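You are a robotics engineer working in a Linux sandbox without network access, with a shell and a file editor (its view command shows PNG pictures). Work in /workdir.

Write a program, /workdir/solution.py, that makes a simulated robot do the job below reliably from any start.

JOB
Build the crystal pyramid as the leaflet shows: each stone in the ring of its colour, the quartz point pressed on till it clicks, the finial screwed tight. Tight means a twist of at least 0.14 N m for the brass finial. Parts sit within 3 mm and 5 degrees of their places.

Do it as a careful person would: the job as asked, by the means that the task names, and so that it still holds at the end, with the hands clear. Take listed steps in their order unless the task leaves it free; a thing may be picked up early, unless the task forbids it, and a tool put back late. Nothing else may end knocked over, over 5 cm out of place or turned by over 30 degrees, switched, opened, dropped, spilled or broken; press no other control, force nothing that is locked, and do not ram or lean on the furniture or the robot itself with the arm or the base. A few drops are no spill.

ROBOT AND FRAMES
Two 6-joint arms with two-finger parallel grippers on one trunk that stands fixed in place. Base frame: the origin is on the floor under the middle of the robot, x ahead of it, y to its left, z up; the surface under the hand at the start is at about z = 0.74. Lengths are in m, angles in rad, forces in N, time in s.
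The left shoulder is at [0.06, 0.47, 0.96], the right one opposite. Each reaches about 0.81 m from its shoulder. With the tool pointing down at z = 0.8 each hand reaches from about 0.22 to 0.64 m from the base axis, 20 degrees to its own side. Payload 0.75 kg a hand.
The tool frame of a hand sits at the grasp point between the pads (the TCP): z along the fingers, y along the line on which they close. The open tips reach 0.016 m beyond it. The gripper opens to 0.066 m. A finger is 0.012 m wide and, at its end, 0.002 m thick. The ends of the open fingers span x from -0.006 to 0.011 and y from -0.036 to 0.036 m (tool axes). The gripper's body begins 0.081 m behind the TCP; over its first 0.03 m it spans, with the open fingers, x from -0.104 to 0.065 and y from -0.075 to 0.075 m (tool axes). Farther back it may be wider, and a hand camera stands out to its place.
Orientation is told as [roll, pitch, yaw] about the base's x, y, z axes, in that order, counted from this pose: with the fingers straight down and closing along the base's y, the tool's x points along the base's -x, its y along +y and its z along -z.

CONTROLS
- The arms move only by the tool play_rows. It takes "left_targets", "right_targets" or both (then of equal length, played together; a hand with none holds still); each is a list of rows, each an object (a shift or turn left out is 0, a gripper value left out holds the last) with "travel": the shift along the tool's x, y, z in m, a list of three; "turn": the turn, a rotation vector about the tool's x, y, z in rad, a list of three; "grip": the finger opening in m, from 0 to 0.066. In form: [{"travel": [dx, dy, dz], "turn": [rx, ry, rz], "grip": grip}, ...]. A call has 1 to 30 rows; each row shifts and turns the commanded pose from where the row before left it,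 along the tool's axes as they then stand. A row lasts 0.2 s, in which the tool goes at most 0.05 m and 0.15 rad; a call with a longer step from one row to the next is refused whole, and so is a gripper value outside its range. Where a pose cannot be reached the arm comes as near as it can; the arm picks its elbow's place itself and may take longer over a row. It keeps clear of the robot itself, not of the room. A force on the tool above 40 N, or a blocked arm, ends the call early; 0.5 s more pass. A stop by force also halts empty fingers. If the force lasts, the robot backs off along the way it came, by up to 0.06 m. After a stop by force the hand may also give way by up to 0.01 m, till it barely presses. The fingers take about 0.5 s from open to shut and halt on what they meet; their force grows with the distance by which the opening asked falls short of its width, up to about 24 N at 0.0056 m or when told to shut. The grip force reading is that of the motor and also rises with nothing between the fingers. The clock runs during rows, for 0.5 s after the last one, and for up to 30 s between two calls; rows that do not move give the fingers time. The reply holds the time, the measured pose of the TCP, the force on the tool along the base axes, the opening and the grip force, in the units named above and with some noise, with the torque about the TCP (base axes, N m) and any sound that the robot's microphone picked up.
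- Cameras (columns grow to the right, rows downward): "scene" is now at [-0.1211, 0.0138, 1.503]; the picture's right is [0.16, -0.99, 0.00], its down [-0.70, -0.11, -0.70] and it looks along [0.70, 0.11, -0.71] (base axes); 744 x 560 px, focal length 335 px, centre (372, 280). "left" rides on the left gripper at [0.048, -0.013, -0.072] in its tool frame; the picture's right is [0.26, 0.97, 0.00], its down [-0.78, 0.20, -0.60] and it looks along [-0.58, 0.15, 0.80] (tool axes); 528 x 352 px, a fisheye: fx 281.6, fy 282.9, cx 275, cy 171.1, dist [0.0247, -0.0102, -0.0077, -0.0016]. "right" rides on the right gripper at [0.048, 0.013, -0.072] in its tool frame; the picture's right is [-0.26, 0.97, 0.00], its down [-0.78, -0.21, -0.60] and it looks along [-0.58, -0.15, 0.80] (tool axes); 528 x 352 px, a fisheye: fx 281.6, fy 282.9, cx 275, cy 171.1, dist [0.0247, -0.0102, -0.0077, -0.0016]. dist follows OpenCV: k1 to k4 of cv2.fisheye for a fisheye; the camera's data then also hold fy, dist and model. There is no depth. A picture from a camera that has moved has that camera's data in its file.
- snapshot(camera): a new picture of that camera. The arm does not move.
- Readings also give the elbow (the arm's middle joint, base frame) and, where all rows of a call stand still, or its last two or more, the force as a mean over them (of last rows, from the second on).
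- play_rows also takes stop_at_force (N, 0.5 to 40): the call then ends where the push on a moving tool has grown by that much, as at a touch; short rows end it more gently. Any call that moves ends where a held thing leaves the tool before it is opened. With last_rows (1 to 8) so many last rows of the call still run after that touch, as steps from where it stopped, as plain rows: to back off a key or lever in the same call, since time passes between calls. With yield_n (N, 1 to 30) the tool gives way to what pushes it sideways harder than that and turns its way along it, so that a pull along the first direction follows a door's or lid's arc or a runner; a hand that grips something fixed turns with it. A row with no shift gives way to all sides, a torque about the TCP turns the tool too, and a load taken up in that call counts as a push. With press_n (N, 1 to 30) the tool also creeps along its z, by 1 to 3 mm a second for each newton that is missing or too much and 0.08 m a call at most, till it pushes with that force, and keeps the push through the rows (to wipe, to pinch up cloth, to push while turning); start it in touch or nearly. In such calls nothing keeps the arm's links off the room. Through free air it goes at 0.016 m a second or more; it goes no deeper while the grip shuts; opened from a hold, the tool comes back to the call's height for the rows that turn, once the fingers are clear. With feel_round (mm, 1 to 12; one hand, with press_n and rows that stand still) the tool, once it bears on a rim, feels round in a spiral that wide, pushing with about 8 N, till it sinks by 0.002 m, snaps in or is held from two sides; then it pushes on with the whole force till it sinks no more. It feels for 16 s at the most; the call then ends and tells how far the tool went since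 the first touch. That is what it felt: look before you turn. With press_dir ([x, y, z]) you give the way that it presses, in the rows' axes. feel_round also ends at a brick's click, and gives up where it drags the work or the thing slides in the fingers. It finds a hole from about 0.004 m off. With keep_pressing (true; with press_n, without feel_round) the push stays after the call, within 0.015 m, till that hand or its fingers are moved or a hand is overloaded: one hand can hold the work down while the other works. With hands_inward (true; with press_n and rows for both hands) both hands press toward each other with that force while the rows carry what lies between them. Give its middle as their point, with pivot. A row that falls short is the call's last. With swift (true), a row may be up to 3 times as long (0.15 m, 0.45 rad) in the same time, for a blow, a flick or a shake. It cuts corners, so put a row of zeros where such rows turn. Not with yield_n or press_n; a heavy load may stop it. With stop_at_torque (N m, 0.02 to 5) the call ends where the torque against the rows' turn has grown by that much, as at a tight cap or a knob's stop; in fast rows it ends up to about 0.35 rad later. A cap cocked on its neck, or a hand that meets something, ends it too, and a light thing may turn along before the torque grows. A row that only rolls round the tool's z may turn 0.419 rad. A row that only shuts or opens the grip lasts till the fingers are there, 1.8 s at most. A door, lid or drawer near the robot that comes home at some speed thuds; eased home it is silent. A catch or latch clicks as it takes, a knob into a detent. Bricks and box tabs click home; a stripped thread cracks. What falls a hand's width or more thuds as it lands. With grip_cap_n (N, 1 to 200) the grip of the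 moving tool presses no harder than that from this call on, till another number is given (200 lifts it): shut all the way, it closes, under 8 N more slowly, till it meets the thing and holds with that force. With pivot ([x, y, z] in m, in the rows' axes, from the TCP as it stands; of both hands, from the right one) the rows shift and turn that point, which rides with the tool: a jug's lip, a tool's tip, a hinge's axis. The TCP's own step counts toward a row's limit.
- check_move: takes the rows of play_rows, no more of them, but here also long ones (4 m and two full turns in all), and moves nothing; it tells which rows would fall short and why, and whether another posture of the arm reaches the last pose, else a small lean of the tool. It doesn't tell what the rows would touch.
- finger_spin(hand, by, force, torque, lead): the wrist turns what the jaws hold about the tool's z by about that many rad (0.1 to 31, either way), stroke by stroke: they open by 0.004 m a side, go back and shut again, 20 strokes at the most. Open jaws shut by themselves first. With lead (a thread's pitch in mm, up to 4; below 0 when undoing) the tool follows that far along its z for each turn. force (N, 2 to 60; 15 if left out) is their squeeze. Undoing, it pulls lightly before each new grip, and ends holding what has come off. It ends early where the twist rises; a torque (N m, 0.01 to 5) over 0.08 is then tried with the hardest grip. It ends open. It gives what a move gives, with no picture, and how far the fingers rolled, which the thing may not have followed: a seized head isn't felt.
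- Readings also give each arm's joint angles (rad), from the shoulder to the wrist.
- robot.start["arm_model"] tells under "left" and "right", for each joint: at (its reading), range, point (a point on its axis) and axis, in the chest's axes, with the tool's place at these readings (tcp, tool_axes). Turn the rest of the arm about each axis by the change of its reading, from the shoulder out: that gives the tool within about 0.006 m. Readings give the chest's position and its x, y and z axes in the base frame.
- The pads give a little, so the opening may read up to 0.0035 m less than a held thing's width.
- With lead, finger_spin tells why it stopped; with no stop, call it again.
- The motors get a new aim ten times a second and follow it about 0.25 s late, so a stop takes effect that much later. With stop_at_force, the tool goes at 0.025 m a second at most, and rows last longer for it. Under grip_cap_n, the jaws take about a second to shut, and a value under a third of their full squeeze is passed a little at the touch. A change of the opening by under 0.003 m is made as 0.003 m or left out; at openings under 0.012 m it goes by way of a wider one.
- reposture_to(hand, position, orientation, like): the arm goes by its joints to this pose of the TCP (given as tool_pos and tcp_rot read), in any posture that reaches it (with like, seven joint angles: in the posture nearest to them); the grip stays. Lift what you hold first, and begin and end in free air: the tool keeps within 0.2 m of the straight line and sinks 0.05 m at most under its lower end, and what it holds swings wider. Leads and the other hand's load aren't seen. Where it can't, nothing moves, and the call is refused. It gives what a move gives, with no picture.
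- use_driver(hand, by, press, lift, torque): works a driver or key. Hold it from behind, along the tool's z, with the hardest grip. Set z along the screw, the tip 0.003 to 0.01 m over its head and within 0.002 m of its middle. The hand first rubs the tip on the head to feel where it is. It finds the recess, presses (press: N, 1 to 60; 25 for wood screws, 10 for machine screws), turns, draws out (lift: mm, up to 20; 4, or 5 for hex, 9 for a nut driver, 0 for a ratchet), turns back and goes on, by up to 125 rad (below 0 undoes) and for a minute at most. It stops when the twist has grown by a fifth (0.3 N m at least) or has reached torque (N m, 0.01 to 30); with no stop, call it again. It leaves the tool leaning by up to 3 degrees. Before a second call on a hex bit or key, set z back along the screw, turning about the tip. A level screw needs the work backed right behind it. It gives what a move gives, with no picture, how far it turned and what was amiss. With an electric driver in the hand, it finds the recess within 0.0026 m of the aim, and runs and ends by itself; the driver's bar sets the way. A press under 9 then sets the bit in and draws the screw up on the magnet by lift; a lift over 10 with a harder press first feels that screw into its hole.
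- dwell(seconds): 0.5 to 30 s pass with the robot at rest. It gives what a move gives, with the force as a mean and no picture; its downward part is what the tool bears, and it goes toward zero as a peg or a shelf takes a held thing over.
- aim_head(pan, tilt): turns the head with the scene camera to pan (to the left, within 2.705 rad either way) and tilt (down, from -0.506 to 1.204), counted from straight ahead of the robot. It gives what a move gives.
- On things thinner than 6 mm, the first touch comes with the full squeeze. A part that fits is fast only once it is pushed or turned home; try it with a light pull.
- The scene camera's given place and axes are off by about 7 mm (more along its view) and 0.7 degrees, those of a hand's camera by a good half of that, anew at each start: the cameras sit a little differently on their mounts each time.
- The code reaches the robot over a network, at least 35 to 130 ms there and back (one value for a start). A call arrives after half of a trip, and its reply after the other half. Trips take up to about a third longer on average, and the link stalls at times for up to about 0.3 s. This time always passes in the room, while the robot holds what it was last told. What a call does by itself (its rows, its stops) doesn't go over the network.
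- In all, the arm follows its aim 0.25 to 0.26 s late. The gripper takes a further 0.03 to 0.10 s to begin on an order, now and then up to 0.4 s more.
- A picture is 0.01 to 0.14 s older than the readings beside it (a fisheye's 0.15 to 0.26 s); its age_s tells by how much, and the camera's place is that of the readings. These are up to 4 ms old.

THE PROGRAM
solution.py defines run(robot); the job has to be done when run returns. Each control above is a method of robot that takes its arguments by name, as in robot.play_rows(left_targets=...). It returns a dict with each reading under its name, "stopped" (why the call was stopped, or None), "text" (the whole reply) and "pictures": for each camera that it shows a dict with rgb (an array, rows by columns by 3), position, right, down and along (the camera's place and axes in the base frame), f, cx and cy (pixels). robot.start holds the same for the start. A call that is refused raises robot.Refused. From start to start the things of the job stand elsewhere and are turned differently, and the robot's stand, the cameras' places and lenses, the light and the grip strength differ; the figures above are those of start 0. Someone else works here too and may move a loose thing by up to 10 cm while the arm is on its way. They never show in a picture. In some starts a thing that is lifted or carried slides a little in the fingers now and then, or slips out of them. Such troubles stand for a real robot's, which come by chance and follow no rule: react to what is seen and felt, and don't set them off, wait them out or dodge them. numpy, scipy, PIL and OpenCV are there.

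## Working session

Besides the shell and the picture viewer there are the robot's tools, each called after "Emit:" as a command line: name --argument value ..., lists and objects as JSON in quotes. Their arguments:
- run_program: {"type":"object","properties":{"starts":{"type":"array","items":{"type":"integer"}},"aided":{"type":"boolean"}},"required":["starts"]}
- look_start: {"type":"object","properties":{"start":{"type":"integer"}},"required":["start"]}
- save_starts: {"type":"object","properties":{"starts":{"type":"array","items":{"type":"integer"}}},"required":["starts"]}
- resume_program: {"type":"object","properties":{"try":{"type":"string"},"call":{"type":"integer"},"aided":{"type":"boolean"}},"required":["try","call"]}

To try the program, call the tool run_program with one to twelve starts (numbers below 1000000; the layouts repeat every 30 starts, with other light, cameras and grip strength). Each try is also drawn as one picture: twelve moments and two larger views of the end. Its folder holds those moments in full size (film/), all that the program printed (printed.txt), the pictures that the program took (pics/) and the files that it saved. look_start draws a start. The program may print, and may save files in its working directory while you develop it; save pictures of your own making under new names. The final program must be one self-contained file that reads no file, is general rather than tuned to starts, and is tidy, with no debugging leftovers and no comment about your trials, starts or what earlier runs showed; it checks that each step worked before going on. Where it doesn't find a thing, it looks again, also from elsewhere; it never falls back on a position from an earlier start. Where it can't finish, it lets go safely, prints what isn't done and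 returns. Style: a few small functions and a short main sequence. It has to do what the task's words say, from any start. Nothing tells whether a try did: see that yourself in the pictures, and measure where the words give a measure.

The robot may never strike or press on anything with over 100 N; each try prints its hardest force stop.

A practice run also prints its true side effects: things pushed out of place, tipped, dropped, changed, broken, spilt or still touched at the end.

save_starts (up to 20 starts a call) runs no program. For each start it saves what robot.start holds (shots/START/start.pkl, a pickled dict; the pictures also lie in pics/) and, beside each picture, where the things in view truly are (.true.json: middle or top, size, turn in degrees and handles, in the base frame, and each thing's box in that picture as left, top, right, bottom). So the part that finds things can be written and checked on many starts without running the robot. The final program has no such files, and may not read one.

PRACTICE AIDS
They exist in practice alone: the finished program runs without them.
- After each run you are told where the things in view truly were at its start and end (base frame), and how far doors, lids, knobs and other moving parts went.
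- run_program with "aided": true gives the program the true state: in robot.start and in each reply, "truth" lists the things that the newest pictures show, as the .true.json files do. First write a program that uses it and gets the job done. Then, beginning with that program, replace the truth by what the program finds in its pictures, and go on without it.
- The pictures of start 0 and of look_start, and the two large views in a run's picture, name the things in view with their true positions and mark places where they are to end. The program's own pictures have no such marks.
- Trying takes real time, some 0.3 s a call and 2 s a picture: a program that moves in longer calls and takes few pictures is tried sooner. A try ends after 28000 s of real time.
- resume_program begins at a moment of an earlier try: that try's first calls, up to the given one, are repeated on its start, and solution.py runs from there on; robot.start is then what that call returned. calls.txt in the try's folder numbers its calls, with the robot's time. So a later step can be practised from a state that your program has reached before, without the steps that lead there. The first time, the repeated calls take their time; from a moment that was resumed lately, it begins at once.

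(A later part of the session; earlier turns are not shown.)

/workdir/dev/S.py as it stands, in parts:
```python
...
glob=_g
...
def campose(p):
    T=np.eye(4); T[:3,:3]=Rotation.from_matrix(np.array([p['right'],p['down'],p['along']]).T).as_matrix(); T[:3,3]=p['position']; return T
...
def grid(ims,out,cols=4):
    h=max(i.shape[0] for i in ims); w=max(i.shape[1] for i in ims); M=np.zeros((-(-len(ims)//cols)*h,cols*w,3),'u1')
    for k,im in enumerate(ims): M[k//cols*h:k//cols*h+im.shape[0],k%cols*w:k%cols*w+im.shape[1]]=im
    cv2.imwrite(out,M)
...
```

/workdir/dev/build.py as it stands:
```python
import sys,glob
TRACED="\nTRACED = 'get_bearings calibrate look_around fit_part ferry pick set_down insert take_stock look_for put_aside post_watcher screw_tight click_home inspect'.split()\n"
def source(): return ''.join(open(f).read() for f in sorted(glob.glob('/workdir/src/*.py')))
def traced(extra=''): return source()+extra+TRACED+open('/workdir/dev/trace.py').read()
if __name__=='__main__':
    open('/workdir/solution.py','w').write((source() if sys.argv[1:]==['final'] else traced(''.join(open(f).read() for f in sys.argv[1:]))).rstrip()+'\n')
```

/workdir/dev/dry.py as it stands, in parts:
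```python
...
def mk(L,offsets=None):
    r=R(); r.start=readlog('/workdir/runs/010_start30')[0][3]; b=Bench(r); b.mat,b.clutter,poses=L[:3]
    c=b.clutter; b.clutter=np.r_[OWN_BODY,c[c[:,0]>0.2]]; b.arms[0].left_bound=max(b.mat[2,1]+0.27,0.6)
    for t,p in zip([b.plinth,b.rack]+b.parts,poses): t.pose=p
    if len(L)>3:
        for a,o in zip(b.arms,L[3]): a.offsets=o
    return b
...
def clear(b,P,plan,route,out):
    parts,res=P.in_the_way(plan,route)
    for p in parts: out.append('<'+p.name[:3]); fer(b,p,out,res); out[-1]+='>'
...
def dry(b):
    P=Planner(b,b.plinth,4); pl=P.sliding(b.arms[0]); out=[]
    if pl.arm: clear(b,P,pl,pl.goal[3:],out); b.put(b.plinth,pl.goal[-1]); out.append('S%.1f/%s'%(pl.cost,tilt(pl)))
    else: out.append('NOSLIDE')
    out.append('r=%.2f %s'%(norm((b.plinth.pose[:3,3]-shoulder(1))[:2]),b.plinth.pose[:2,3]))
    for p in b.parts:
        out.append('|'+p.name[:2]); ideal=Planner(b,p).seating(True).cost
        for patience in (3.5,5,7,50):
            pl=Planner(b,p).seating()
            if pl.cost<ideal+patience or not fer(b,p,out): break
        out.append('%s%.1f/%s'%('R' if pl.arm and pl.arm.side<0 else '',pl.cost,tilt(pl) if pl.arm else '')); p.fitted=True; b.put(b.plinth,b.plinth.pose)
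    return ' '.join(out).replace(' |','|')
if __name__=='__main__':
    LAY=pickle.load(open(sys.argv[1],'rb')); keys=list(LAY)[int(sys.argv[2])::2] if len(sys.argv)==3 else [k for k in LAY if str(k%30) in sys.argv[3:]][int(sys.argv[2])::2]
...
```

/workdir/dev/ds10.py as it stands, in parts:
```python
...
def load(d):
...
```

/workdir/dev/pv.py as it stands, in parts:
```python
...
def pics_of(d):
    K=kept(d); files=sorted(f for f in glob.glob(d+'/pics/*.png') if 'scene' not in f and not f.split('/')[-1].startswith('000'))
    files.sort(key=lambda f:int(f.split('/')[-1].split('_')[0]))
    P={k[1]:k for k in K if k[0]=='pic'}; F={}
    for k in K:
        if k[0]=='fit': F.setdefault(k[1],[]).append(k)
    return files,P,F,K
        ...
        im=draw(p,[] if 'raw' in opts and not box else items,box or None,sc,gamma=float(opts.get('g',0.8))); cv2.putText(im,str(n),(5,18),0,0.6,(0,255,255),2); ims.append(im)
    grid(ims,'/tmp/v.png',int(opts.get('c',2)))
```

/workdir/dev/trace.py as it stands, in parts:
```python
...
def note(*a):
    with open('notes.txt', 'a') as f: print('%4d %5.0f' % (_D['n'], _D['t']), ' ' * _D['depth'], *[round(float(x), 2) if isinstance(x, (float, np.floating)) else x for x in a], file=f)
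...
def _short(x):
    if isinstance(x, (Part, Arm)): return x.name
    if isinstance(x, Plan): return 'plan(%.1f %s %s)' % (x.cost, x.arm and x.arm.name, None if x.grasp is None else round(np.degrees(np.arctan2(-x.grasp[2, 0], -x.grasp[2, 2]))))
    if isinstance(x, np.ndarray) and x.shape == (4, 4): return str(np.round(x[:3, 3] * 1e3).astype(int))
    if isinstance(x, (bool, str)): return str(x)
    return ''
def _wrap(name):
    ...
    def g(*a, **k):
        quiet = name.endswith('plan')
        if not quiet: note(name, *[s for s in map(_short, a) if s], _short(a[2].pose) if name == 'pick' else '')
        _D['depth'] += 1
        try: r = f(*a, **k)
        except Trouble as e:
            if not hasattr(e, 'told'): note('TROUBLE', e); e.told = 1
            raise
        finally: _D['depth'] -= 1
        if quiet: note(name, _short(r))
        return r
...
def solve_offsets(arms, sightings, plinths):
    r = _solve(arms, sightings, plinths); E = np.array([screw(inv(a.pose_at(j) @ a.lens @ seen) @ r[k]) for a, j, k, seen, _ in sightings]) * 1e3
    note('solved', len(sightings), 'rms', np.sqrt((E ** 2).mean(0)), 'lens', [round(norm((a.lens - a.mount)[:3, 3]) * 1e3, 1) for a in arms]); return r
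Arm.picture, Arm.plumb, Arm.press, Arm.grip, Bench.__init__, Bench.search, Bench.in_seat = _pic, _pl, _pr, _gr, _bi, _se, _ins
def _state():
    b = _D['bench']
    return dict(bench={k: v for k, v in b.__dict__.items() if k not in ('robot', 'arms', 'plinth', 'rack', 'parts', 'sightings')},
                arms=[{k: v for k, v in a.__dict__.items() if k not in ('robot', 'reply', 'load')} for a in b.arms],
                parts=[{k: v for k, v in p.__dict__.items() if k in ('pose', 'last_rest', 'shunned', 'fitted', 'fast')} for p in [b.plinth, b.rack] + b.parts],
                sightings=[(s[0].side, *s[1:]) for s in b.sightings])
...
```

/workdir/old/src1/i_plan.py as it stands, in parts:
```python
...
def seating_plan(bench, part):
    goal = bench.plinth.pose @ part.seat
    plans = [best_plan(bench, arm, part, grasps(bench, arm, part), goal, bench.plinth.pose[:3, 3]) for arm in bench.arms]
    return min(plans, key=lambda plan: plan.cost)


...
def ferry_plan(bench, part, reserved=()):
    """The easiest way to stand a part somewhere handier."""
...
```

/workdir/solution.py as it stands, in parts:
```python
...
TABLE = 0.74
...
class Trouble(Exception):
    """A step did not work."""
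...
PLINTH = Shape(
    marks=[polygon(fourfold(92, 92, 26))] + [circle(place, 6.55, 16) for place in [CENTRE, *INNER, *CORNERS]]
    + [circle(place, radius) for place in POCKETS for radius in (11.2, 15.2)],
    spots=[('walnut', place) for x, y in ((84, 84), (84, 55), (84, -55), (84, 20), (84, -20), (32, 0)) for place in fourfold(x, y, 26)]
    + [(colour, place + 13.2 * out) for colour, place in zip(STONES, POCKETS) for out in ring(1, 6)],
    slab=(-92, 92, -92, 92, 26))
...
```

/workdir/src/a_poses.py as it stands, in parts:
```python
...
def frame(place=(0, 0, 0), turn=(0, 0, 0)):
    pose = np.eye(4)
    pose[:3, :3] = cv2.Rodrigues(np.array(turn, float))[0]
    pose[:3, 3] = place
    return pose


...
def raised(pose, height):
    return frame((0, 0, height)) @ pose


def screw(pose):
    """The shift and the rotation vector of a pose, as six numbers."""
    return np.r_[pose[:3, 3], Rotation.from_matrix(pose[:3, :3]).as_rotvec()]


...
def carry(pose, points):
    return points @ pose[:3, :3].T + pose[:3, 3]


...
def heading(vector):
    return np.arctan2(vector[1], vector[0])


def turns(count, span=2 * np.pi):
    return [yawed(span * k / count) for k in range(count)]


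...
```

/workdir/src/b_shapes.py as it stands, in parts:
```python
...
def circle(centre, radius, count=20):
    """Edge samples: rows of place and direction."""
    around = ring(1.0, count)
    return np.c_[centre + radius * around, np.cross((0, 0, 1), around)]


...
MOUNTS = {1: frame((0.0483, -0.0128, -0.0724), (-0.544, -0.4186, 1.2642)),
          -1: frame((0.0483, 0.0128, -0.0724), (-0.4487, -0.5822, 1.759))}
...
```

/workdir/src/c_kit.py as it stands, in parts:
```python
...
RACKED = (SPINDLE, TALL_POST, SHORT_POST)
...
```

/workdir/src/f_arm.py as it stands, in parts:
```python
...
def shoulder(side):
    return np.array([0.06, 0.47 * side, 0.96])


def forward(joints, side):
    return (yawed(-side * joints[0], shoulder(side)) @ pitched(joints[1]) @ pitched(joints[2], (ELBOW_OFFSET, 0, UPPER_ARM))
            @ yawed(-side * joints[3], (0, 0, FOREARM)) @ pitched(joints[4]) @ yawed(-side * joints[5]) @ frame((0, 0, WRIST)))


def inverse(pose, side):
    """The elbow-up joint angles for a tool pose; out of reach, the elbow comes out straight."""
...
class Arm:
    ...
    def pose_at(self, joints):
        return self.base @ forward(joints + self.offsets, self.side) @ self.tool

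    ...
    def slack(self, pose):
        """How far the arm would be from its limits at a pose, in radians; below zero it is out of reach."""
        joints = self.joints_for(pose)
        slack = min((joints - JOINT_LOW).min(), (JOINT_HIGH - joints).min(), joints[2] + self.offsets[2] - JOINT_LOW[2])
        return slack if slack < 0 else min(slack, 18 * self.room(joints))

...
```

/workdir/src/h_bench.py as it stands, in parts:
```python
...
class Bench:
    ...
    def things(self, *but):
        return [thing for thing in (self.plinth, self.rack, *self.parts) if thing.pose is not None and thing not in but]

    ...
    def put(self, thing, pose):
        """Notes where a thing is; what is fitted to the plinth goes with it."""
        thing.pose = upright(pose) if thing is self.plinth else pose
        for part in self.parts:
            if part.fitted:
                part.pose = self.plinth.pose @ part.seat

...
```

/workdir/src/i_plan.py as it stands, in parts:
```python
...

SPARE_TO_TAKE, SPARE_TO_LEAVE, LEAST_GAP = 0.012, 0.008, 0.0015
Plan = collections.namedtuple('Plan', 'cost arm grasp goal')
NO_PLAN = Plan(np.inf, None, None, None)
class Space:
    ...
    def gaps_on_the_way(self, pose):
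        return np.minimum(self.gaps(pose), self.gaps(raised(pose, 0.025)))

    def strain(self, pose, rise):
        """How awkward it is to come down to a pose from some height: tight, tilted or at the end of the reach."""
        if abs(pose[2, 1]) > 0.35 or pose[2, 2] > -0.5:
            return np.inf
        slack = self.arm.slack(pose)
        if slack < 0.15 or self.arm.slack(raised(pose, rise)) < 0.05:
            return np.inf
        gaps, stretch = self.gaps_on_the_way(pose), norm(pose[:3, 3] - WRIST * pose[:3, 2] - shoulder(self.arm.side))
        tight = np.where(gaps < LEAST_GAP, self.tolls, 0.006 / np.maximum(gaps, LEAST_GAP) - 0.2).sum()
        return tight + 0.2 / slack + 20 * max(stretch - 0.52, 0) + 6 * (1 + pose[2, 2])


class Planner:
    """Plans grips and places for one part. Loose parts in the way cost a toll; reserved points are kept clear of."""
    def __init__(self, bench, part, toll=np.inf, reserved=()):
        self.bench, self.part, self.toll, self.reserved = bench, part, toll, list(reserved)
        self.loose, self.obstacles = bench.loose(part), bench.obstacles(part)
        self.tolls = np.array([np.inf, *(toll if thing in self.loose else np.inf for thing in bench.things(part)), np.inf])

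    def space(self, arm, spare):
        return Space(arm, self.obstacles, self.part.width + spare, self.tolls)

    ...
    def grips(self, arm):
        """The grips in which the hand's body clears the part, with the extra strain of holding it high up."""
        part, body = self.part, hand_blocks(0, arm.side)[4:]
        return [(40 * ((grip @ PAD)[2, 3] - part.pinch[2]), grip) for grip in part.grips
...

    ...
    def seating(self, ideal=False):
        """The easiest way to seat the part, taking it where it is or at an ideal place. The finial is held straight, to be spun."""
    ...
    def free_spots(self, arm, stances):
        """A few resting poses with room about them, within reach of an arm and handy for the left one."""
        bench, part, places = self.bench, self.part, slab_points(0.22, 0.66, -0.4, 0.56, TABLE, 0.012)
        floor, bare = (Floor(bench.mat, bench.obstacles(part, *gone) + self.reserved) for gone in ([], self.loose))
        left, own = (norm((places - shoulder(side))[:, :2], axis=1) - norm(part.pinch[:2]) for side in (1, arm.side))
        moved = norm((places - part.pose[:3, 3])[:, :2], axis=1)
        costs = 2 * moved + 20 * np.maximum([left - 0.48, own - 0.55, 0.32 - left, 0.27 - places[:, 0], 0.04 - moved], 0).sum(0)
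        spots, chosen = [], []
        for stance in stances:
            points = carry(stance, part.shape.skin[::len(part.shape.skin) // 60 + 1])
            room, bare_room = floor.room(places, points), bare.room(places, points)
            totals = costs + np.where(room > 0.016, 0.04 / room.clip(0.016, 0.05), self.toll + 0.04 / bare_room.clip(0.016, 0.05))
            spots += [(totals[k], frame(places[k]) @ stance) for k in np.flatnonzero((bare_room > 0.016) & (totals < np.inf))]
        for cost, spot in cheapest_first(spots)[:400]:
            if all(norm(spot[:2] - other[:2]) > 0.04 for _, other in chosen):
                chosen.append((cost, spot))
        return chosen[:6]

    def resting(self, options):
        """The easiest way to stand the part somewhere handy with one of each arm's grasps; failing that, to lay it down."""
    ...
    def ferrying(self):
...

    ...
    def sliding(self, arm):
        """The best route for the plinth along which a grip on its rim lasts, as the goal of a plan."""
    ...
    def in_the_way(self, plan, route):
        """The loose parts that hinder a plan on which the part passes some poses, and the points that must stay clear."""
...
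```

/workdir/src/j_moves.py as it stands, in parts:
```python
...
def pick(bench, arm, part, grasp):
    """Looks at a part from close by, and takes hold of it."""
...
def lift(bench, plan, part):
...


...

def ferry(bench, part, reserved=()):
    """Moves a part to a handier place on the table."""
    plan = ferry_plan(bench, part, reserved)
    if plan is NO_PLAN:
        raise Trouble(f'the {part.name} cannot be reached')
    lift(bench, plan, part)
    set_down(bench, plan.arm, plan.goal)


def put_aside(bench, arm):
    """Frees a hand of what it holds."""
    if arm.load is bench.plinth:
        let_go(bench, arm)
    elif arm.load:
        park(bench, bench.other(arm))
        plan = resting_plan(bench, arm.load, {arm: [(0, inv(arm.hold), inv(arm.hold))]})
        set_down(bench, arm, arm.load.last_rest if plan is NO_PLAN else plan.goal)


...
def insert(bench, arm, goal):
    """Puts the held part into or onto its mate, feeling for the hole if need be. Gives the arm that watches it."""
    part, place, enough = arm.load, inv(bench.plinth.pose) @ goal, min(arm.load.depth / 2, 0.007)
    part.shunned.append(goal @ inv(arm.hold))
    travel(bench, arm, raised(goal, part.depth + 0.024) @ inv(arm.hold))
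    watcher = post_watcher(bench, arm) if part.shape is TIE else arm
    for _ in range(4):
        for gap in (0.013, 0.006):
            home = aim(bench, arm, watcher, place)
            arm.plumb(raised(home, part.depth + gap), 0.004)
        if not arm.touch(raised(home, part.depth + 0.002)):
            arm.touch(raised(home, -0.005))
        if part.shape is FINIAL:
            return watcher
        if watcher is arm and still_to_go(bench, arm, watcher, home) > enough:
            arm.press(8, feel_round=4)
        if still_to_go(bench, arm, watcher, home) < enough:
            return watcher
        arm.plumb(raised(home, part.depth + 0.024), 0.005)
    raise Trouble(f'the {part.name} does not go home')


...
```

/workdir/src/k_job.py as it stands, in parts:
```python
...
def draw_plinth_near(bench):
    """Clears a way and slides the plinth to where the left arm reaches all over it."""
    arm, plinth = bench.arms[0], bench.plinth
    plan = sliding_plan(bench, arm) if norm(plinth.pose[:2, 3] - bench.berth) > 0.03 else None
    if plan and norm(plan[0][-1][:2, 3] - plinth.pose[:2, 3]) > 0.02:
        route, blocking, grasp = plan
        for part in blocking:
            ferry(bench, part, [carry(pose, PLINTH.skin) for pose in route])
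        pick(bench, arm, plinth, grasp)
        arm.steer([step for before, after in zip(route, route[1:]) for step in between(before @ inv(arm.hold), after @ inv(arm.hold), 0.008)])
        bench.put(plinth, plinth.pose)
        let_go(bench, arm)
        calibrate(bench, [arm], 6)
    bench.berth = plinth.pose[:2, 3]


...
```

```bash
cd /workdir && cat > /tmp/dbg4.py <<'EOF'
import sys; sys.path.insert(0,'/workdir/dev')
from pv import *
from dry import mk
L0=pickle.load(open('dev/lay.pkl','rb'))[0]
A=[];B=[]
for d in sorted(glob.glob('runs/01[34]_*')):
    files,P,F,K=pics_of(d); s=[k for k in K if k[0]=='state'][0][4]
    b=mk(L0)
    for a,x in zip(b.arms,s['arms']): a.__dict__.update(x)
    D={1:[],-1:[]}; C={}
    for n in P:
        _,num,call,side,pose,mount,opening,mat,joints=P[n]; c=campose(json.load(open(files[n-1][:-4]+'.json'))); C[tuple(joints)]=c
        D[side].append(screw(inv(forward(joints,side)@MOUNTS[side])@c))
    M={k:MOUNTS[k]@frame(np.median(v,0)[:3],np.median(v,0)[3:]) for k,v in D.items()}
    out=[]
    for use in (0,1):
        S=[(b.arms[side<0],inverse(C[tuple(j)]@inv(M[side]),side) if use else j,k,seen,info) for side,j,k,seen,info in s['sightings']]
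        r=solve_offsets(b.arms,S,[s['parts'][0]['pose']])
        E=np.array([screw(inv(a.pose_at(j)@a.lens@seen)@r[k]) for a,j,k,seen,_ in S])*1e3
        (B if use else A).append(E); out.append(np.median(np.abs(E),0))
    print(d[-2:],*out,'M',np.median(D[1],0)[:3]*1e3,np.median(D[-1],0)[:3]*1e3)
print(np.median(np.abs(np.concatenate(A)),0),np.median(np.abs(np.concatenate(B)),0))
print(open(files[0][:-4]+'.json').read()[:600])
EOF
python3 /tmp/dbg4.py | head -50
```

```text
61 [0.26 0.16 0.27 1.88 1.67 1.05] [0.21 0.09 0.26 2.08 2.04 0.9 ] M [-0.48  0.96  0.84] [-0.16  0.54 -0.44]
63 [0.5  0.24 0.31 2.02 1.17 1.06] [0.42 0.34 0.29 2.62 1.51 1.76] M [-0.35  0.79  0.78] [-0.13  0.51 -0.35]
64 [0.35 0.35 0.26 1.55 1.42 1.05] [0.3  0.32 0.41 1.6  1.01 1.27] M [0.71 0.68 0.27] [-0.24  0.48  0.05]
68 [0.42 0.2  0.24 1.3  1.91 1.49] [0.67 0.33 0.35 1.36 2.03 1.52] M [ 0.3  -0.27 -0.92] [ 0.01  0.53 -0.04]
70 [0.53 0.55 0.41 3.31 4.05 1.1 ] [0.41 0.5  0.29 3.12 3.79 1.86] M [ 0.55 -0.22 -1.1 ] [ 0.27  0.44 -0.08]
71 [0.39 0.23 0.21 1.1  1.26 0.73] [0.34 0.25 0.31 1.05 1.19 0.72] M [-0.25  1.04  0.77] [-0.17  0.53 -0.46]
72 [0.48 0.11 0.37 1.46 2.18 0.23] [0.51 0.3  0.34 1.59 1.96 0.85] M [0.84 0.76 0.52] [-0.3   0.55 -0.3 ]
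73 [0.27 0.27 0.41 0.73 1.17 0.96] [0.27 0.28 0.36 1.12 1.24 1.01] M [0.76 0.7  0.4 ] [-0.25  0.54 -0.2 ]
75 [0.43 0.22 0.19 2.02 2.02 1.98] [0.29 0.24 0.25 2.23 2.25 1.81] M [-1.12  0.34  0.32] [ 0.13  0.22 -0.3 ]
76 [0.53 0.44 0.27 1.89 1.95 1.29] [0.53 0.38 0.33 1.74 1.96 1.6 ] M [ 1.05  0.33 -0.59] [-0.16  0.74  0.12]
77 [0.13 0.39 0.23 1.09 1.28 1.57] [0.27 0.33 0.32 2.14 1.9  1.38] M [-0.56 -0.18 -0.8 ] [ 0.3   0.33 -0.34]
78 [0.14 0.28 0.21 2.43 1.5  1.46] [0.17 0.63 0.44 3.2  1.88 1.64] M [-0.26 -0.09 -1.32] [ 0.23  0.62 -0.24]
79 [0.4  0.52 0.53 1.72 0.96 1.2 ] [0.31 0.26 0.44 1.82 0.88 1.73] M [-0.93  1.    0.85] [ 0.01  0.44 -0.66]
80 [0.44 0.39 0.48 1.03 1.26 2.11] [0.41 0.4  0.34 1.36 1.13 2.14] M [-0.39  0.79  0.72] [-0.02  0.45 -0.3 ]
82 [0.17 0.4  0.26 2.81 2.07 0.86] [0.23 0.36 0.19 3.   2.02 1.  ] M [-1.17  0.67  0.32] [ 0.17  0.32 -0.49]
83 [0.31 0.5  0.15 1.3  1.29 1.65] [0.45 0.62 0.3  1.39 1.32 1.16] M [ 0.91  0.13 -0.94] [ 0.04  0.71 -0.19]
85 [0.37 0.47 0.33 2.43 1.35 0.82] [0.29 0.15 0.32 2.22 1.5  0.71] M [ 0.89  0.16 -0.99] [-0.15  0.67 -0.26]
86 [0.39 0.32 0.2  2.18 1.73 0.91] [0.43 0.41 0.11 2.98 2.15 1.54] M [-0.3   0.51  0.45] [-0.05  0.31 -0.41]
87 [0.24 0.31 0.26 2.07 1.21 1.46] [0.3  0.24 0.22 1.04 2.47 0.75] M [-0.8  -0.04 -0.35] [ 0.17  0.36 -0.32]
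88 [0.4  0.23 0.38 0.76 1.32 0.99] [0.35 0.31 0.46 1.23 1.5  0.91] M [-0.43 -0.26 -1.38] [ 0.22  0.52 -0.24]
[0.31 0.32 0.3  1.66 1.6  1.17] [0.34 0.32 0.33 1.74 1.73 1.19]
{"position": [0.2931, -0.3811, 0.9307], "right": [-0.8271, 0.5621, 0.0025], "down": [0.0891, 0.1267, 0.988], "along": [0.5551, 0.8173, -0.1548], "f": 281.6, "cx": 275.0, "cy": 171.1, "fy": 282.9, "dist": [0.0247, -0.0102, -0.0077, -0.0016], "model": "fisheye", "age_s": 0.166}
```

```bash
cd /workdir && cat > /tmp/sub.py <<'EOF'
def sub(f,a,b):
    f='/workdir/src/'+f if '/' not in f else f
    s=open(f).read(); assert s.count(a)==1,(f,a,s.count(a)); open(f,'w').write(s.replace(a,b))
EOF
cp /tmp/sub.py dev/sub.py; python3 - <<'EOF'
import sys; sys.path.insert(0,'/workdir/dev')
from sub import sub
sub('i_plan.py',"if slack < 0.15 or self.arm.slack(raised(pose, rise)) < 0.05:","if slack < 0.07 or self.arm.slack(raised(pose, rise)) < 0.04:")
sub('i_plan.py','''        left, own = (norm((places - shoulder(side))[:, :2], axis=1) - norm(part.pinch[:2]) for side in (1, arm.side))
        moved = norm((places - part.pose[:3, 3])[:, :2], axis=1)
        costs = 2 * moved + 20 * np.maximum([left - 0.48, own - 0.55, 0.32 - left, 0.27 - places[:, 0], 0.04 - moved], 0).sum(0)
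        spots, chosen = [], []
        for stance in stances:
''','''        moved, spots, chosen = norm((places - part.pose[:3, 3])[:, :2], axis=1), [], []
        for stance in stances:
            pinches = places[:, None] + [carry(stance @ turn, part.pinch) for turn in turns(4)]
            left, own = (norm((pinches - shoulder(side))[..., :2], axis=2).min(1) for side in (1, arm.side))
            drawbacks = [left - 0.48, 8 * (left - 0.55), own - 0.55, 0.32 - left, 0.27 - places[:, 0], 0.04 - moved]
            costs = 2 * moved + 20 * np.maximum(drawbacks, 0).sum(0)
''')
EOF
sed -i 's/for patience in (3.5,5,7,50)/for patience in (4.5,6,8,50)/' dev/dry.py
(timeout 575 python3 dev/dry.py dev/lay.pkl 0 > /tmp/d0.txt 2>&1 &) ; timeout 575 python3 dev/dry.py dev/lay.pkl 1 > /tmp/d1.txt 2>&1; sleep 2; sort -n /tmp/d0.txt /tmp/d1.txt | sed -E 's/\|(ta|sh) [1-3]\.[0-9]\/-?[0-9]+//g' | cut -c1-420
```

```text
0 <dis Fl2.2/10> <qua Fl2.0/0> S0.6/0 r=0.49 [0.34 0.07]|sp 2.3/0|di 3.4/-10|co 3.0/10|qu 2.0/0|bl 6.2/0|pi 4.7/20|pu Fl5.2/30 4.9/0|gr Fl3.4/20 5.4/0|sh 4.2/10|ti R3.4/0|py R2.7/-20|fi Fr6.5/10 3.3/0 48
1 <blu Fl2.1/0> <pur Fl2.7/-10> S0.9/-10 r=0.46 [0.39 0.15]|sp 5.6/-10|di Fr5.3/-20 3.5/10|co Fl8.3/40 2.4/0|qu 1.9/0|ta 4.1/-10|bl 4.8/0|pi 5.0/30|pu 4.3/30|gr R5.9/30|ti R4.8/0|py Fr4.7/10 1.3/10|fi Fr3.8/-10 1.8/0 41
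2 <qua Fl1.8/-10> <pin Fl1.8/0> S0.4/0 r=0.48 [0.42 0.17]|sp 5.2/-20|di <tal Fl5.6/20> Fl14.4/40 3.4/-10|co 4.5/30|qu 2.1/0|ta 4.0/20|bl 5.4/0|pi 4.3/30|pu 4.4/30|gr Fl5.6/30 4.8/0|ti R6.3/-11|py Fr7.4/-10 1.6/-10|fi Fr6.8/30 2.1/0 40
3 <dis Fl3.7/-10> <blu Fl2.6/0> <pur Fl3.5/0> S1.7/-20 r=0.43 [0.38 0.18]|sp 5.1/-10|di 4.2/-10|co Fr3.2/10 2.4/0|qu Fr3.9/20 2.1/0|bl 4.8/0|pi 5.6/30|pu 4.8/30|gr 4.5/20|ti R5.7/-11|py Fr3.6/-10 1.3/10|fi Fr3.4/-10 1.5/0 45
4 <coi Fl2.1/0> <blu Fl2.6/-10> <pur Fl2.7/0> S0.8/-10 r=0.45 [0.38 0.15]|sp 4.8/-10|di Fr3.7/10 3.5/10|co 2.5/0|qu Fr3.5/-10 2.3/10|bl 5.0/0|pi 5.9/30|pu 4.5/30|gr 5.4/0|ti R4.5/-11|py Fr5.0/-10 1.3/10|fi Fr4.2/-10 1.9/0 49
5 <coi Fl2.3/0> <pin Fl2.1/-10> <fin Fl3.9/10> S0.7/0 r=0.44 [0.34 0.13]|sp 2.7/-10|di 3.4/10|co 2.5/0|qu 4.6/-10|bl 4.9/0|pi 4.7/0|pu 4.5/30|gr 8.7/20|ti R3.8/-11|py R4.1/-30|fi 1.4/0 45
6 <dis Fl2.5/0> S0.6/-10 r=0.48 [0.35 0.09]|sp 3.0/-10|di 3.5/10|co R5.9/30|qu 3.0/20|bl 5.0/0|pi 5.3/20|pu Fl5.8/-30 4.7/20|gr 5.2/0|ti R3.5/0|py R3.3/-20|fi Fr5.8/10 2.9/0 45
7 <dis Fl2.5/10> S0.4/0 r=0.49 [0.34 0.07]|sp 2.3/0|di 3.6/10|co 3.2/-10|qu R3.3/20|bl 5.2/0|pi 4.5/20|pu 8.5/20|gr 5.9/0|sh 4.2/10|ti R3.5/0|py R2.7/20|fi Fr6.7/10 3.7/0 44
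8 <qua Fl1.9/0> <pur Fl2.1/0> <gre Fl2.5/-10> S0.9/0 r=0.45 [0.43 0.21]|sp 5.3/-20|di Fl10.5/40 3.6/-10|co Fr4.8/20 2.7/10|qu 2.0/0|ta 4.2/20|ta 4.0/20|bl 4.8/0|pi 4.6/20|pu 4.6/20|gr 4.9/0|ti Fr3.0/0 3.9/-11|py Fr6.0/20 1.3/-10|fi Fr4.5/10 2.2/0 50
9 S0.4/0 r=0.41 [0.39 0.21]|sp 4.3/-10|di Fr7.5/30 3.4/10|co 5.0/30|qu Fr3.2/10 2.1/0|bl 6.1/-30|pi Fr3.8/20 4.8/20|pu 6.2/30|gr 4.6/30|ti Fr5.6/0 3.7/0|py 3.7/-30|fi Fr3.4/10 1.5/0 45
10 <dis Fl4.2/10> <coi Fl2.5/-10> <pur Fl3.7/-10> <gre Fl2.9/0> S1.0/-10 r=0.47 [0.34 0.1 ]|sp 3.5/-10|di 3.5/-10|co 2.7/0|qu 2.0/0|bl 5.0/0|pi 4.8/0|pu 4.5/30|gr 4.7/0|ti R3.5/0|py R3.3/-20|fi Fr4.9/-10 2.9/0 57
11 <qua Fl2.7/-10> <blu Fl2.7/0> <gre Fl3.2/-10> S1.9/0 r=0.44 [0.33 0.12]|sp 3.2/-10|di 4.2/0|co R4.8/30|qu 2.3/0|bl 4.9/0|pi R4.5/30|pu 4.7/20|gr 4.8/30|ti R3.7/0|py R3.8/-30|fi Fr3.8/-10 2.4/0 48
12 S0.4/0 r=0.49 [0.41 0.13]|sp 2.4/0|di 4.2/10|co Fr5.4/20 2.9/10|qu 3.0/20|bl 4.5/20|pi 4.8/0|pu 5.3/0|gr 5.4/0|sh 4.3/0|ti R4.4/-11|py 4.1/-30|fi Fr6.9/-30 1.9/0 43
13 <pur Fl2.3/0> S0.5/0 r=0.47 [0.34 0.09]|sp 2.7/-10|di 3.5/10|co 2.5/0|qu 2.1/0|bl 4.8/0|pi 4.7/30|pu 5.0/0|gr 5.5/0|ti R3.4/0|py R3.0/-20|fi Fr6.1/-20 4.6/0 43
14 <dis Fl3.1/0> S0.5/0 r=0.43 [0.36 0.16]|sp 2.2/0|di 3.5/-10|co 2.4/0|qu 4.1/10|bl 4.8/30|pi 4.5/20|pu 4.8/20|gr 7.4/30|ti R4.8/-11|py 1.9/20|fi 5.0/0 37
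15 <coi Fl1.9/0> <qua Fl2.1/0> <pin Fl2.3/0> <pyr Fr32.0/-10> S1.6/-10 r=0.46 [0.39 0.15]|sp 4.1/-10|di Fr3.7/-10 3.5/10|co 2.5/0|qu 2.0/0|bl 4.9/0|pi 4.9/0|pu 5.1/0|gr 5.8/20|ti R5.1/-11|py Fr4.6/10 1.3/10|fi Fr3.4/-10 1.7/0 53
16 <dis Fl2.6/0> <coi Fl2.7/-10> <fin Fl5.4/-30> S1.8/30 r=0.48 [0.37 0.1 ]|sp Fl6.9/-20 1.7/0|di 3.7/10|co 2.6/0|qu 2.0/0|ta 4.2/-10|bl 4.4/30|pi 6.2/30|pu 6.2/0|gr 4.9/0|sh 4.3/0|ti R3.5/0|py R3.8/-30|fi 1.4/0 41
17 <dis Fl2.2/-10> <pin Fl2.4/0> <pyr Fr23.1/0> S1.0/-10 r=0.47 [0.34 0.09]|sp 3.3/-10|di 3.4/-10|co R4.2/-20|qu 2.1/0|bl 4.8/0|pi 4.6/0|pu 5.7/20|gr 7.0/-10|ti R3.6/0|py R3.1/-20|fi Fr6.0/-20 3.9/0 41
18 <dis Fl2.1/0> <coi Fl3.8/-20> <qua Fl2.4/0> S0.9/10 r=0.45 [0.34 0.12]|sp 3.4/-10|di 3.6/-10|co 2.7/0|qu 2.3/0|bl 5.2/20|pi 4.7/30|pu 5.1/0|gr 4.9/0|ti R3.5/0|py R3.8/-30|fi Fr4.2/-10 2.3/0 40
19 <blu Fl2.1/0> S0.7/-10 r=0.46 [0.34 0.11]|sp 2.9/-10|di R5.8/-20|co R4.5/30|qu R4.3/30|bl 4.9/0|pi 4.7/20|pu 4.8/0|gr 5.3/0|ti R3.5/0|py 3.3/30|fi Fr4.6/-10 3.0/0 36
20 <dis Fl3.2/0> <coi Fr3.9/10> <pin Fl2.7/0> <pur Fl3.0/0> S1.3/-20 r=0.43 [0.4 0.2]|sp 4.6/-10|di 3.9/-10|co 2.4/0|qu 2.0/0|bl 4.6/30|pi 4.4/20|pu 4.6/0|gr 4.5/30|ti Fr2.7/0 4.1/11|py Fr4.2/-10 1.2/10|fi Fr3.6/-10 1.5/0 44
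21 <dis Fl2.0/-10> S0.7/0 r=0.45 [0.34 0.12]|sp 2.8/-10|di 3.3/-10|co Fr8.0/30 2.9/10|qu 4.5/30|bl 5.0/30|pi 7.1/20|pu 5.8/0|gr 4.9/0|ti R3.8/0|py R3.8/-30|fi 4.0/0 34
22 <dis Fl2.5/10> <qua Fl2.8/10> S0.4/0 r=0.49 [0.34 0.07]|sp 2.3/0|di 3.5/10|co 2.4/0|qu 2.4/-10|bl 6.6/20|pi 5.1/30|pu 5.2/0|gr 6.2/-10|sh 4.2/10|ti R3.6/0|py R2.7/-20|fi Fr6.9/10 4.0/0 45
23 <dis Fl2.6/-10> <coi Fl2.6/-10> <gre Fl2.3/0> S0.6/-10 r=0.47 [0.34 0.1 ]|sp 3.1/-10|di 3.4/10|co 2.5/0|qu 2.4/0|bl 7.8/30|pi 4.6/0|pu 4.7/0|gr 4.7/0|ti R3.4/0|py 2.9/-20|fi Fr4.8/-10 3.0/0 44
25 <qua Fl2.4/10> <pur Fl2.7/0> S0.4/0 r=0.46 [0.34 0.11]|sp 2.9/-10|di 3.5/-10|co R4.7/30|qu 2.0/0|bl 4.5/30|pi 6.8/0|pu 4.9/0|gr 4.8/0|ti R3.5/0|py 3.6/-30|fi Fr6.0/20 2.8/0 45
```

```bash
cd /workdir && (timeout 575 python3 dev/dry.py dev/lay.pkl 0 24 26 27 28 29 > /tmp/d0.txt 2>&1 &) ; timeout 575 python3 dev/dry.py dev/lay.pkl 1 24 26 27 28 29 > /tmp/d1.txt 2>&1; sleep 50; sort -n /tmp/d0.txt /tmp/d1.txt | sed -E 's/\|(ta|sh) [1-3]\.[0-9]\/-?[0-9]+//g' | cut -c1-420
```

```text
24 <pur Fl1.9/0> <pyr Fl3.5/10> S0.5/0 r=0.45 [0.35 0.13]|sp 2.3/0|di R6.3/30|co 2.5/0|qu 2.0/0|bl 5.0/20|pi 4.9/0|pu 4.8/0|gr 4.7/30|ti R3.9/-11|py 1.0/0|fi Fr3.6/0 2.3/0 44
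26 <pin Fl2.3/-10> S0.4/0 r=0.47 [0.39 0.13]|sp 3.5/-10|di 3.5/10|co R5.9/30|qu 2.3/0|bl 7.6/20|pi 4.4/30|pu 4.5/30|gr Fr8.9/40 5.3/0|ti R4.2/11|py 4.5/30|fi Fr3.8/-10 2.4/0 45
27 <coi Fl1.9/0> <qua Fl2.5/10> <pur Fl2.9/0> S0.6/-10 r=0.43 [0.39 0.18]|sp 5.5/-10|di Fr3.4/10 3.4/10|co 2.4/0|qu 2.1/0|ta 4.0/-10|bl 4.4/30|pi 7.0/30|pu 4.8/20|gr Fl6.9/40 4.7/0|ti R6.0/-11|py Fr3.8/-10 1.2/10|fi Fr3.6/-10 1.5/0 55
28 <dis Fr37.7/-20> <coi Fl3.9/-10> <blu Fl28.0/30> <pur Fl48.0/52> <fin Fr40.5/0> S3.1/-45 r=0.43 [0.43 0.26]|sp Fl9.5/-30 1.6/0|di Fr6.1/10 3.5/10|co 3.1/0|qu Fl6.3/-30 2.0/0|ta Fl7.5/-30 1.2/0|ta Fl6.7/-30 1.6/0|ta 4.8/20|bl 6.0/30|pi F-INF[0.72 0.16] inf/|pu Fl8.6/-45 4.7/0|gr Fr4.5/10 4.3/30|sh 4.6/10|ti Fr2.6/0 3.8/-11|py Fr6.4/20 1.3/10|fi Fr4.7/10 2.2/0 62
29 <qua Fl2.0/0> <pur Fl2.1/-10> S0.7/0 r=0.48 [0.43 0.17]|sp 4.2/20|di 3.5/10|co Fr6.2/20 2.6/10|qu 2.1/0|bl 5.2/0|pi 4.3/30|pu 4.5/20|gr 4.9/0|sh 4.0/0|ti <pyr Fl5.7/-30> Fr11.2/11 4.2/-11|py 1.0/0|fi Fl3.2/20 1.5/0 42
```

```bash
cd /workdir && python3 - <<'EOF'
import sys; sys.path.insert(0,'/workdir/dev')
from sub import sub
sub('i_plan.py',"if slack < 0.07 or self.arm.slack(raised(pose, rise)) < 0.04:","if min(slack, self.arm.slack(raised(pose, rise))) < 0.03:")
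sub('i_plan.py',"self.bench, self.part, self.toll, self.reserved = bench, part, toll, list(reserved)","""self.bench, self.part, self.toll = bench, part, toll
        self.reserved = [points[points[:, 2] < TABLE + part.height + 0.02] for points in reserved]""")
sub('j_moves.py','''def ferry(bench, part, reserved=()):
    """Moves a part to a handier place on the table."""
    plan = ferry_plan(bench, part, reserved)
    if plan is NO_PLAN:
        raise Trouble(f'the {part.name} cannot be reached')
    lift(bench, plan, part)
''','''def clear_way(planner, plan, route):
    parts, reserved = planner.in_the_way(plan, route)
    for part in parts:
        ferry(planner.bench, part, reserved)


def ferry(bench, part, reserved=()):
    """Moves a part to a handier place on the table; unless it is making way itself, others make way for it."""
    planner = Planner(bench, part, np.inf if reserved else TOLL, reserved)
    plan = planner.ferrying()
    if plan is NO_PLAN:
        raise Trouble(f'the {part.name} cannot be reached')
    if not reserved:
        clear_way(planner, plan, [plan.goal])
    lift(bench, plan, part)
''')
sub('j_moves.py',"plan = resting_plan(bench, arm.load, {arm: [(0, inv(arm.hold), inv(arm.hold))]})","plan = Planner(bench, arm.load).resting({arm: [(0, inv(arm.hold), inv(arm.hold))]})")
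sub('i_plan.py',"SPARE_TO_TAKE, SPARE_TO_LEAVE, LEAST_GAP = 0.012, 0.008, 0.0015","SPARE_TO_TAKE, SPARE_TO_LEAVE, LEAST_GAP, TOLL = 0.012, 0.008, 0.0015, 4")
sub('k_job.py','''    plan = sliding_plan(bench, arm) if norm(plinth.pose[:2, 3] - bench.berth) > 0.03 else None
    if plan and norm(plan[0][-1][:2, 3] - plinth.pose[:2, 3]) > 0.02:
        route, blocking, grasp = plan
        for part in blocking:
            ferry(bench, part, [carry(pose, PLINTH.skin) for pose in route])
        pick(bench, arm, plinth, grasp)
''','''    planner = Planner(bench, plinth, TOLL)
    plan = planner.sliding(arm) if norm(plinth.pose[:2, 3] - bench.berth) > 0.03 else NO_PLAN
    if plan.arm and norm(plan.goal[-1][:2, 3] - plinth.pose[:2, 3]) > 0.02:
        route = plan.goal
        clear_way(planner, plan, route[3:])
        pick(bench, arm, plinth, plan.grasp)
''')
sub('k_job.py','''    for _ in range(4):
        plan = seating_plan(bench, part)
        if plan is not NO_PLAN:
            break
''','''    ideal = Planner(bench, part).seating(ideal=True)
    for patience in (4.5, 6, 8, 50):
        plan = Planner(bench, part).seating()
        if plan.cost < ideal.cost + patience:
            break
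''')
sub('/workdir/dev/trace.py','''        quiet = name.endswith('plan')
''','''        quiet = False
''')
sub('/workdir/dev/trace.py',"def _state():","""def _plan_note(name):
    f = getattr(Planner, name)
    def g(s, *a, **k):
        r = f(s, *a, **k); note(name, s.part.name, 'ideal' if k else '', _short(r)); return r
    setattr(Planner, name, g)
for _n in ('seating', 'resting', 'sliding'): _plan_note(_n)
def _state():""")
sub('/workdir/dev/trace.py',"round(np.degrees(np.arctan2(-x.grasp[2, 0], -x.grasp[2, 2])))","round(np.degrees(np.arcsin(-x.grasp[2, 0])))")
sub('/workdir/dev/trace.py',"[round(norm((a.lens - a.mount)[:3, 3]) * 1e3, 1) for a in arms]","np.array([norm((a.lens - a.mount)[:3, 3]) * 1e3 for a in arms])")
EOF
(timeout 575 python3 dev/dry.py dev/lay.pkl 0 28 2 > /tmp/d0.txt 2>&1 &) ; timeout 575 python3 dev/dry.py dev/lay.pkl 1 28 2 > /tmp/d1.txt 2>&1; sleep 3; sort -n /tmp/d0.txt /tmp/d1.txt | sed -E 's/\|(ta|sh) [1-3]\.[0-9]\/-?[0-9]+//g' | cut -c1-420; python3 dev/build.py; python3 -m pyflakes solution.py 2>&1 | head
```

```text
2 <qua Fl1.8/-10> <pin Fl1.8/0> S0.4/0 r=0.48 [0.42 0.17]|sp 5.2/-20|di <tal Fl5.5/20> Fl14.2/30 3.5/-10|co 4.5/30|qu 2.1/0|ta 4.0/20|bl 5.4/0|pi 4.3/30|pu 4.4/30|gr Fl5.6/30 4.8/0|ti R6.3/-11|py Fr7.4/-10 1.6/-10|fi Fr6.8/30 2.1/0 54
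28 <dis Fr37.7/-20> <coi Fl3.9/-10> <blu Fl28.0/30> <pur Fl48.0/52> <fin Fr40.5/0> S3.1/-45 r=0.43 [0.43 0.26]|sp Fl9.5/-30 1.6/0|di Fr6.1/10 3.5/10|co 3.1/0|qu Fl6.3/-30 2.0/0|ta Fl7.5/-30 1.2/0|ta Fl6.7/-30 1.6/0|ta 4.8/20|bl 6.0/30|pi F-INF[0.72 0.16] inf/|pu Fl8.6/-45 4.7/0|gr Fr4.5/10 4.3/30|sh 4.6/10|ti Fr2.6/0 3.8/-11|py Fr6.4/20 1.3/10|fi Fr4.7/10 2.2/0 68
python3.13: No module named pyflakes
```

```bash
cd /workdir && cat >> dev/dry.py <<'EOF'
def topview(b,extra=(),out=None,sc=900):
    im=np.full((int(.75*sc),int(1.3*sc),3),255,'u1'); f=lambda P:np.c_[(0.7-P[:,1])*sc,(0.85-P[:,0])*sc].astype(int)
    cv2.polylines(im,[f(b.mat)],True,(0,160,0),1)
    for s in (1,-1):
        for r in (0.48,0.58): cv2.circle(im,tuple(f(shoulder(s)[None])[0].tolist()),int(r*sc),(220,220,220),1)
    for P,c in [(b.clutter,(120,120,120))]+[(t.skin,(0,0,200) if t in b.parts else (0,90,150)) for t in b.things()]+[(e,(255,120,0)) for e in extra]:
        for u,v in f(P): cv2.circle(im,(int(u),int(v)),0,c,-1)
    for t in b.parts:
        if t.pose is not None and t.shape not in RACKED: cv2.putText(im,t.name[:3],tuple(f(t.pose[None,:3,3])[0].tolist()),0,0.45,(0,0,0),1)
    if out: cv2.imwrite(out,im)
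    return im
EOF
python3 - <<'EOF'
s=open('/workdir/dev/dry.py').read(); i=s.index("if __name__"); j=s.index("def topview"); open('/workdir/dev/dry.py','w').write(s[:i]+s[j:]+s[i:j])
EOF
cat > /tmp/dbg.py <<'EOF'
import sys; sys.path.insert(0,'/workdir/dev')
from dry import *
LAY=pickle.load(open('dev/lay.pkl','rb'))
b=mk(LAY[28]); P=Planner(b,b.plinth,4); pl=P.sliding(b.arms[0]); out=[]
a=topview(b,[carry(q,PLINTH.marks[:96,:3]) for q in pl.goal]); clear(b,P,pl,pl.goal[3:],out); b.put(b.plinth,pl.goal[-1]); c=topview(b)
grid([a,c],'/tmp/v.png',1)
p=b.parts[9]; arm=b.arms[0]; print(p.name,p.pose[:3,3],arm.offsets)
for q in b.parts[:8]: q.pose=None
P=Planner(b,p,4); sp=P.space(arm,SPARE_TO_TAKE);names=['clutter']+[t.name for t in b.things(p)]+['table']
for _,g in P.grips(arm):
    for t in turns(24):
        pose=p.pose@t@g
        if arm.slack(pose)>-0.03 and pose[2,2]<-0.5:
            gp=sp.gaps_on_the_way(pose); print(round(np.degrees(np.arcsin(-g[2,0]))),round(np.degrees(heading(-pose[:,0]))),'%.2f %.2f'%(arm.slack(pose),arm.slack(raised(pose,.04))),[(names[k][:6],round(gp[k]*1e3)) for k in np.flatnonzero(gp<0.004)])
EOF
python3 /tmp/dbg.py
```

```text
pink stone [0.72 0.16 0.74] [-0.01  0.   -0.    0.   -0.01  0.01]
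-45 150 -0.00 0.07 [('rack', 4), ('short ', -21), ('short ', -12)]
-45 165 -0.02 0.07 [('rack', 4), ('short ', -16), ('short ', -9)]
52 -45 -0.02 0.07 []
52 -30 0.03 0.08 []
52 -15 0.03 0.11 []
```

View /tmp/v.png

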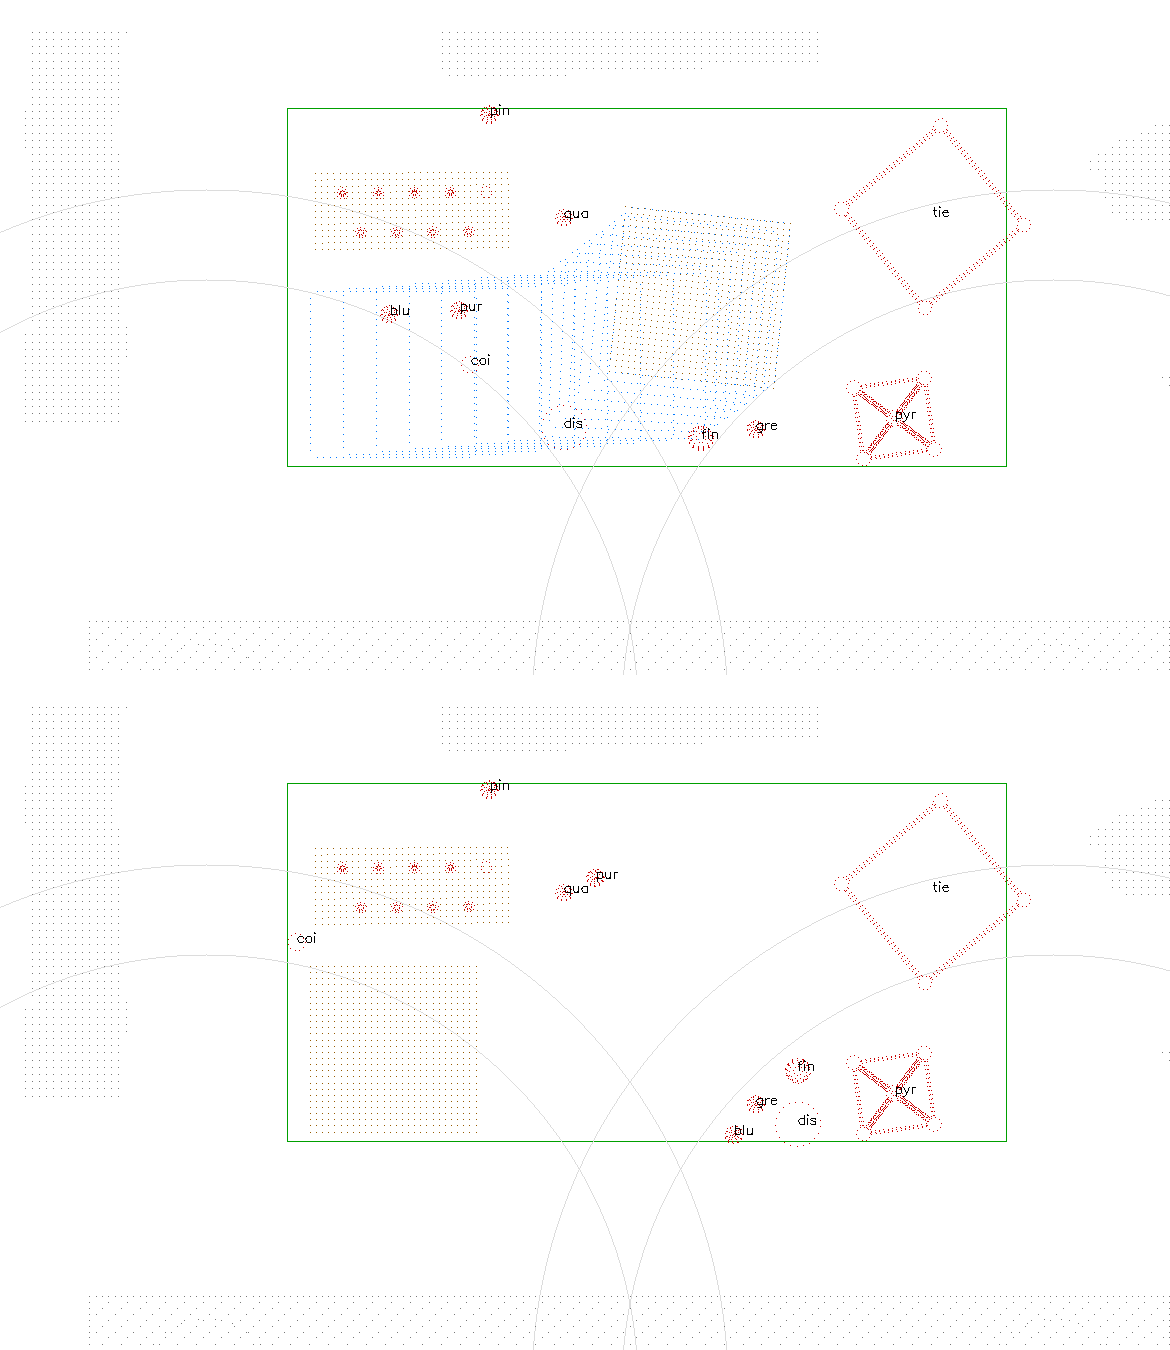

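```bash
cd /workdir && python3 - <<'EOF'
import cv2,glob,numpy as np
ims=[]
for s in (88,87,86,85,83,82):
    f=sorted(glob.glob('runs/014_start%d/pics/*scene.png'%s))[-1]; ims.append(cv2.imread(f)[60:460,:])
M=np.vstack([np.hstack(ims[k:k+2]) for k in (0,2,4)]); cv2.imwrite('/tmp/v.png',M)
EOF
```

```text
(no output)
```

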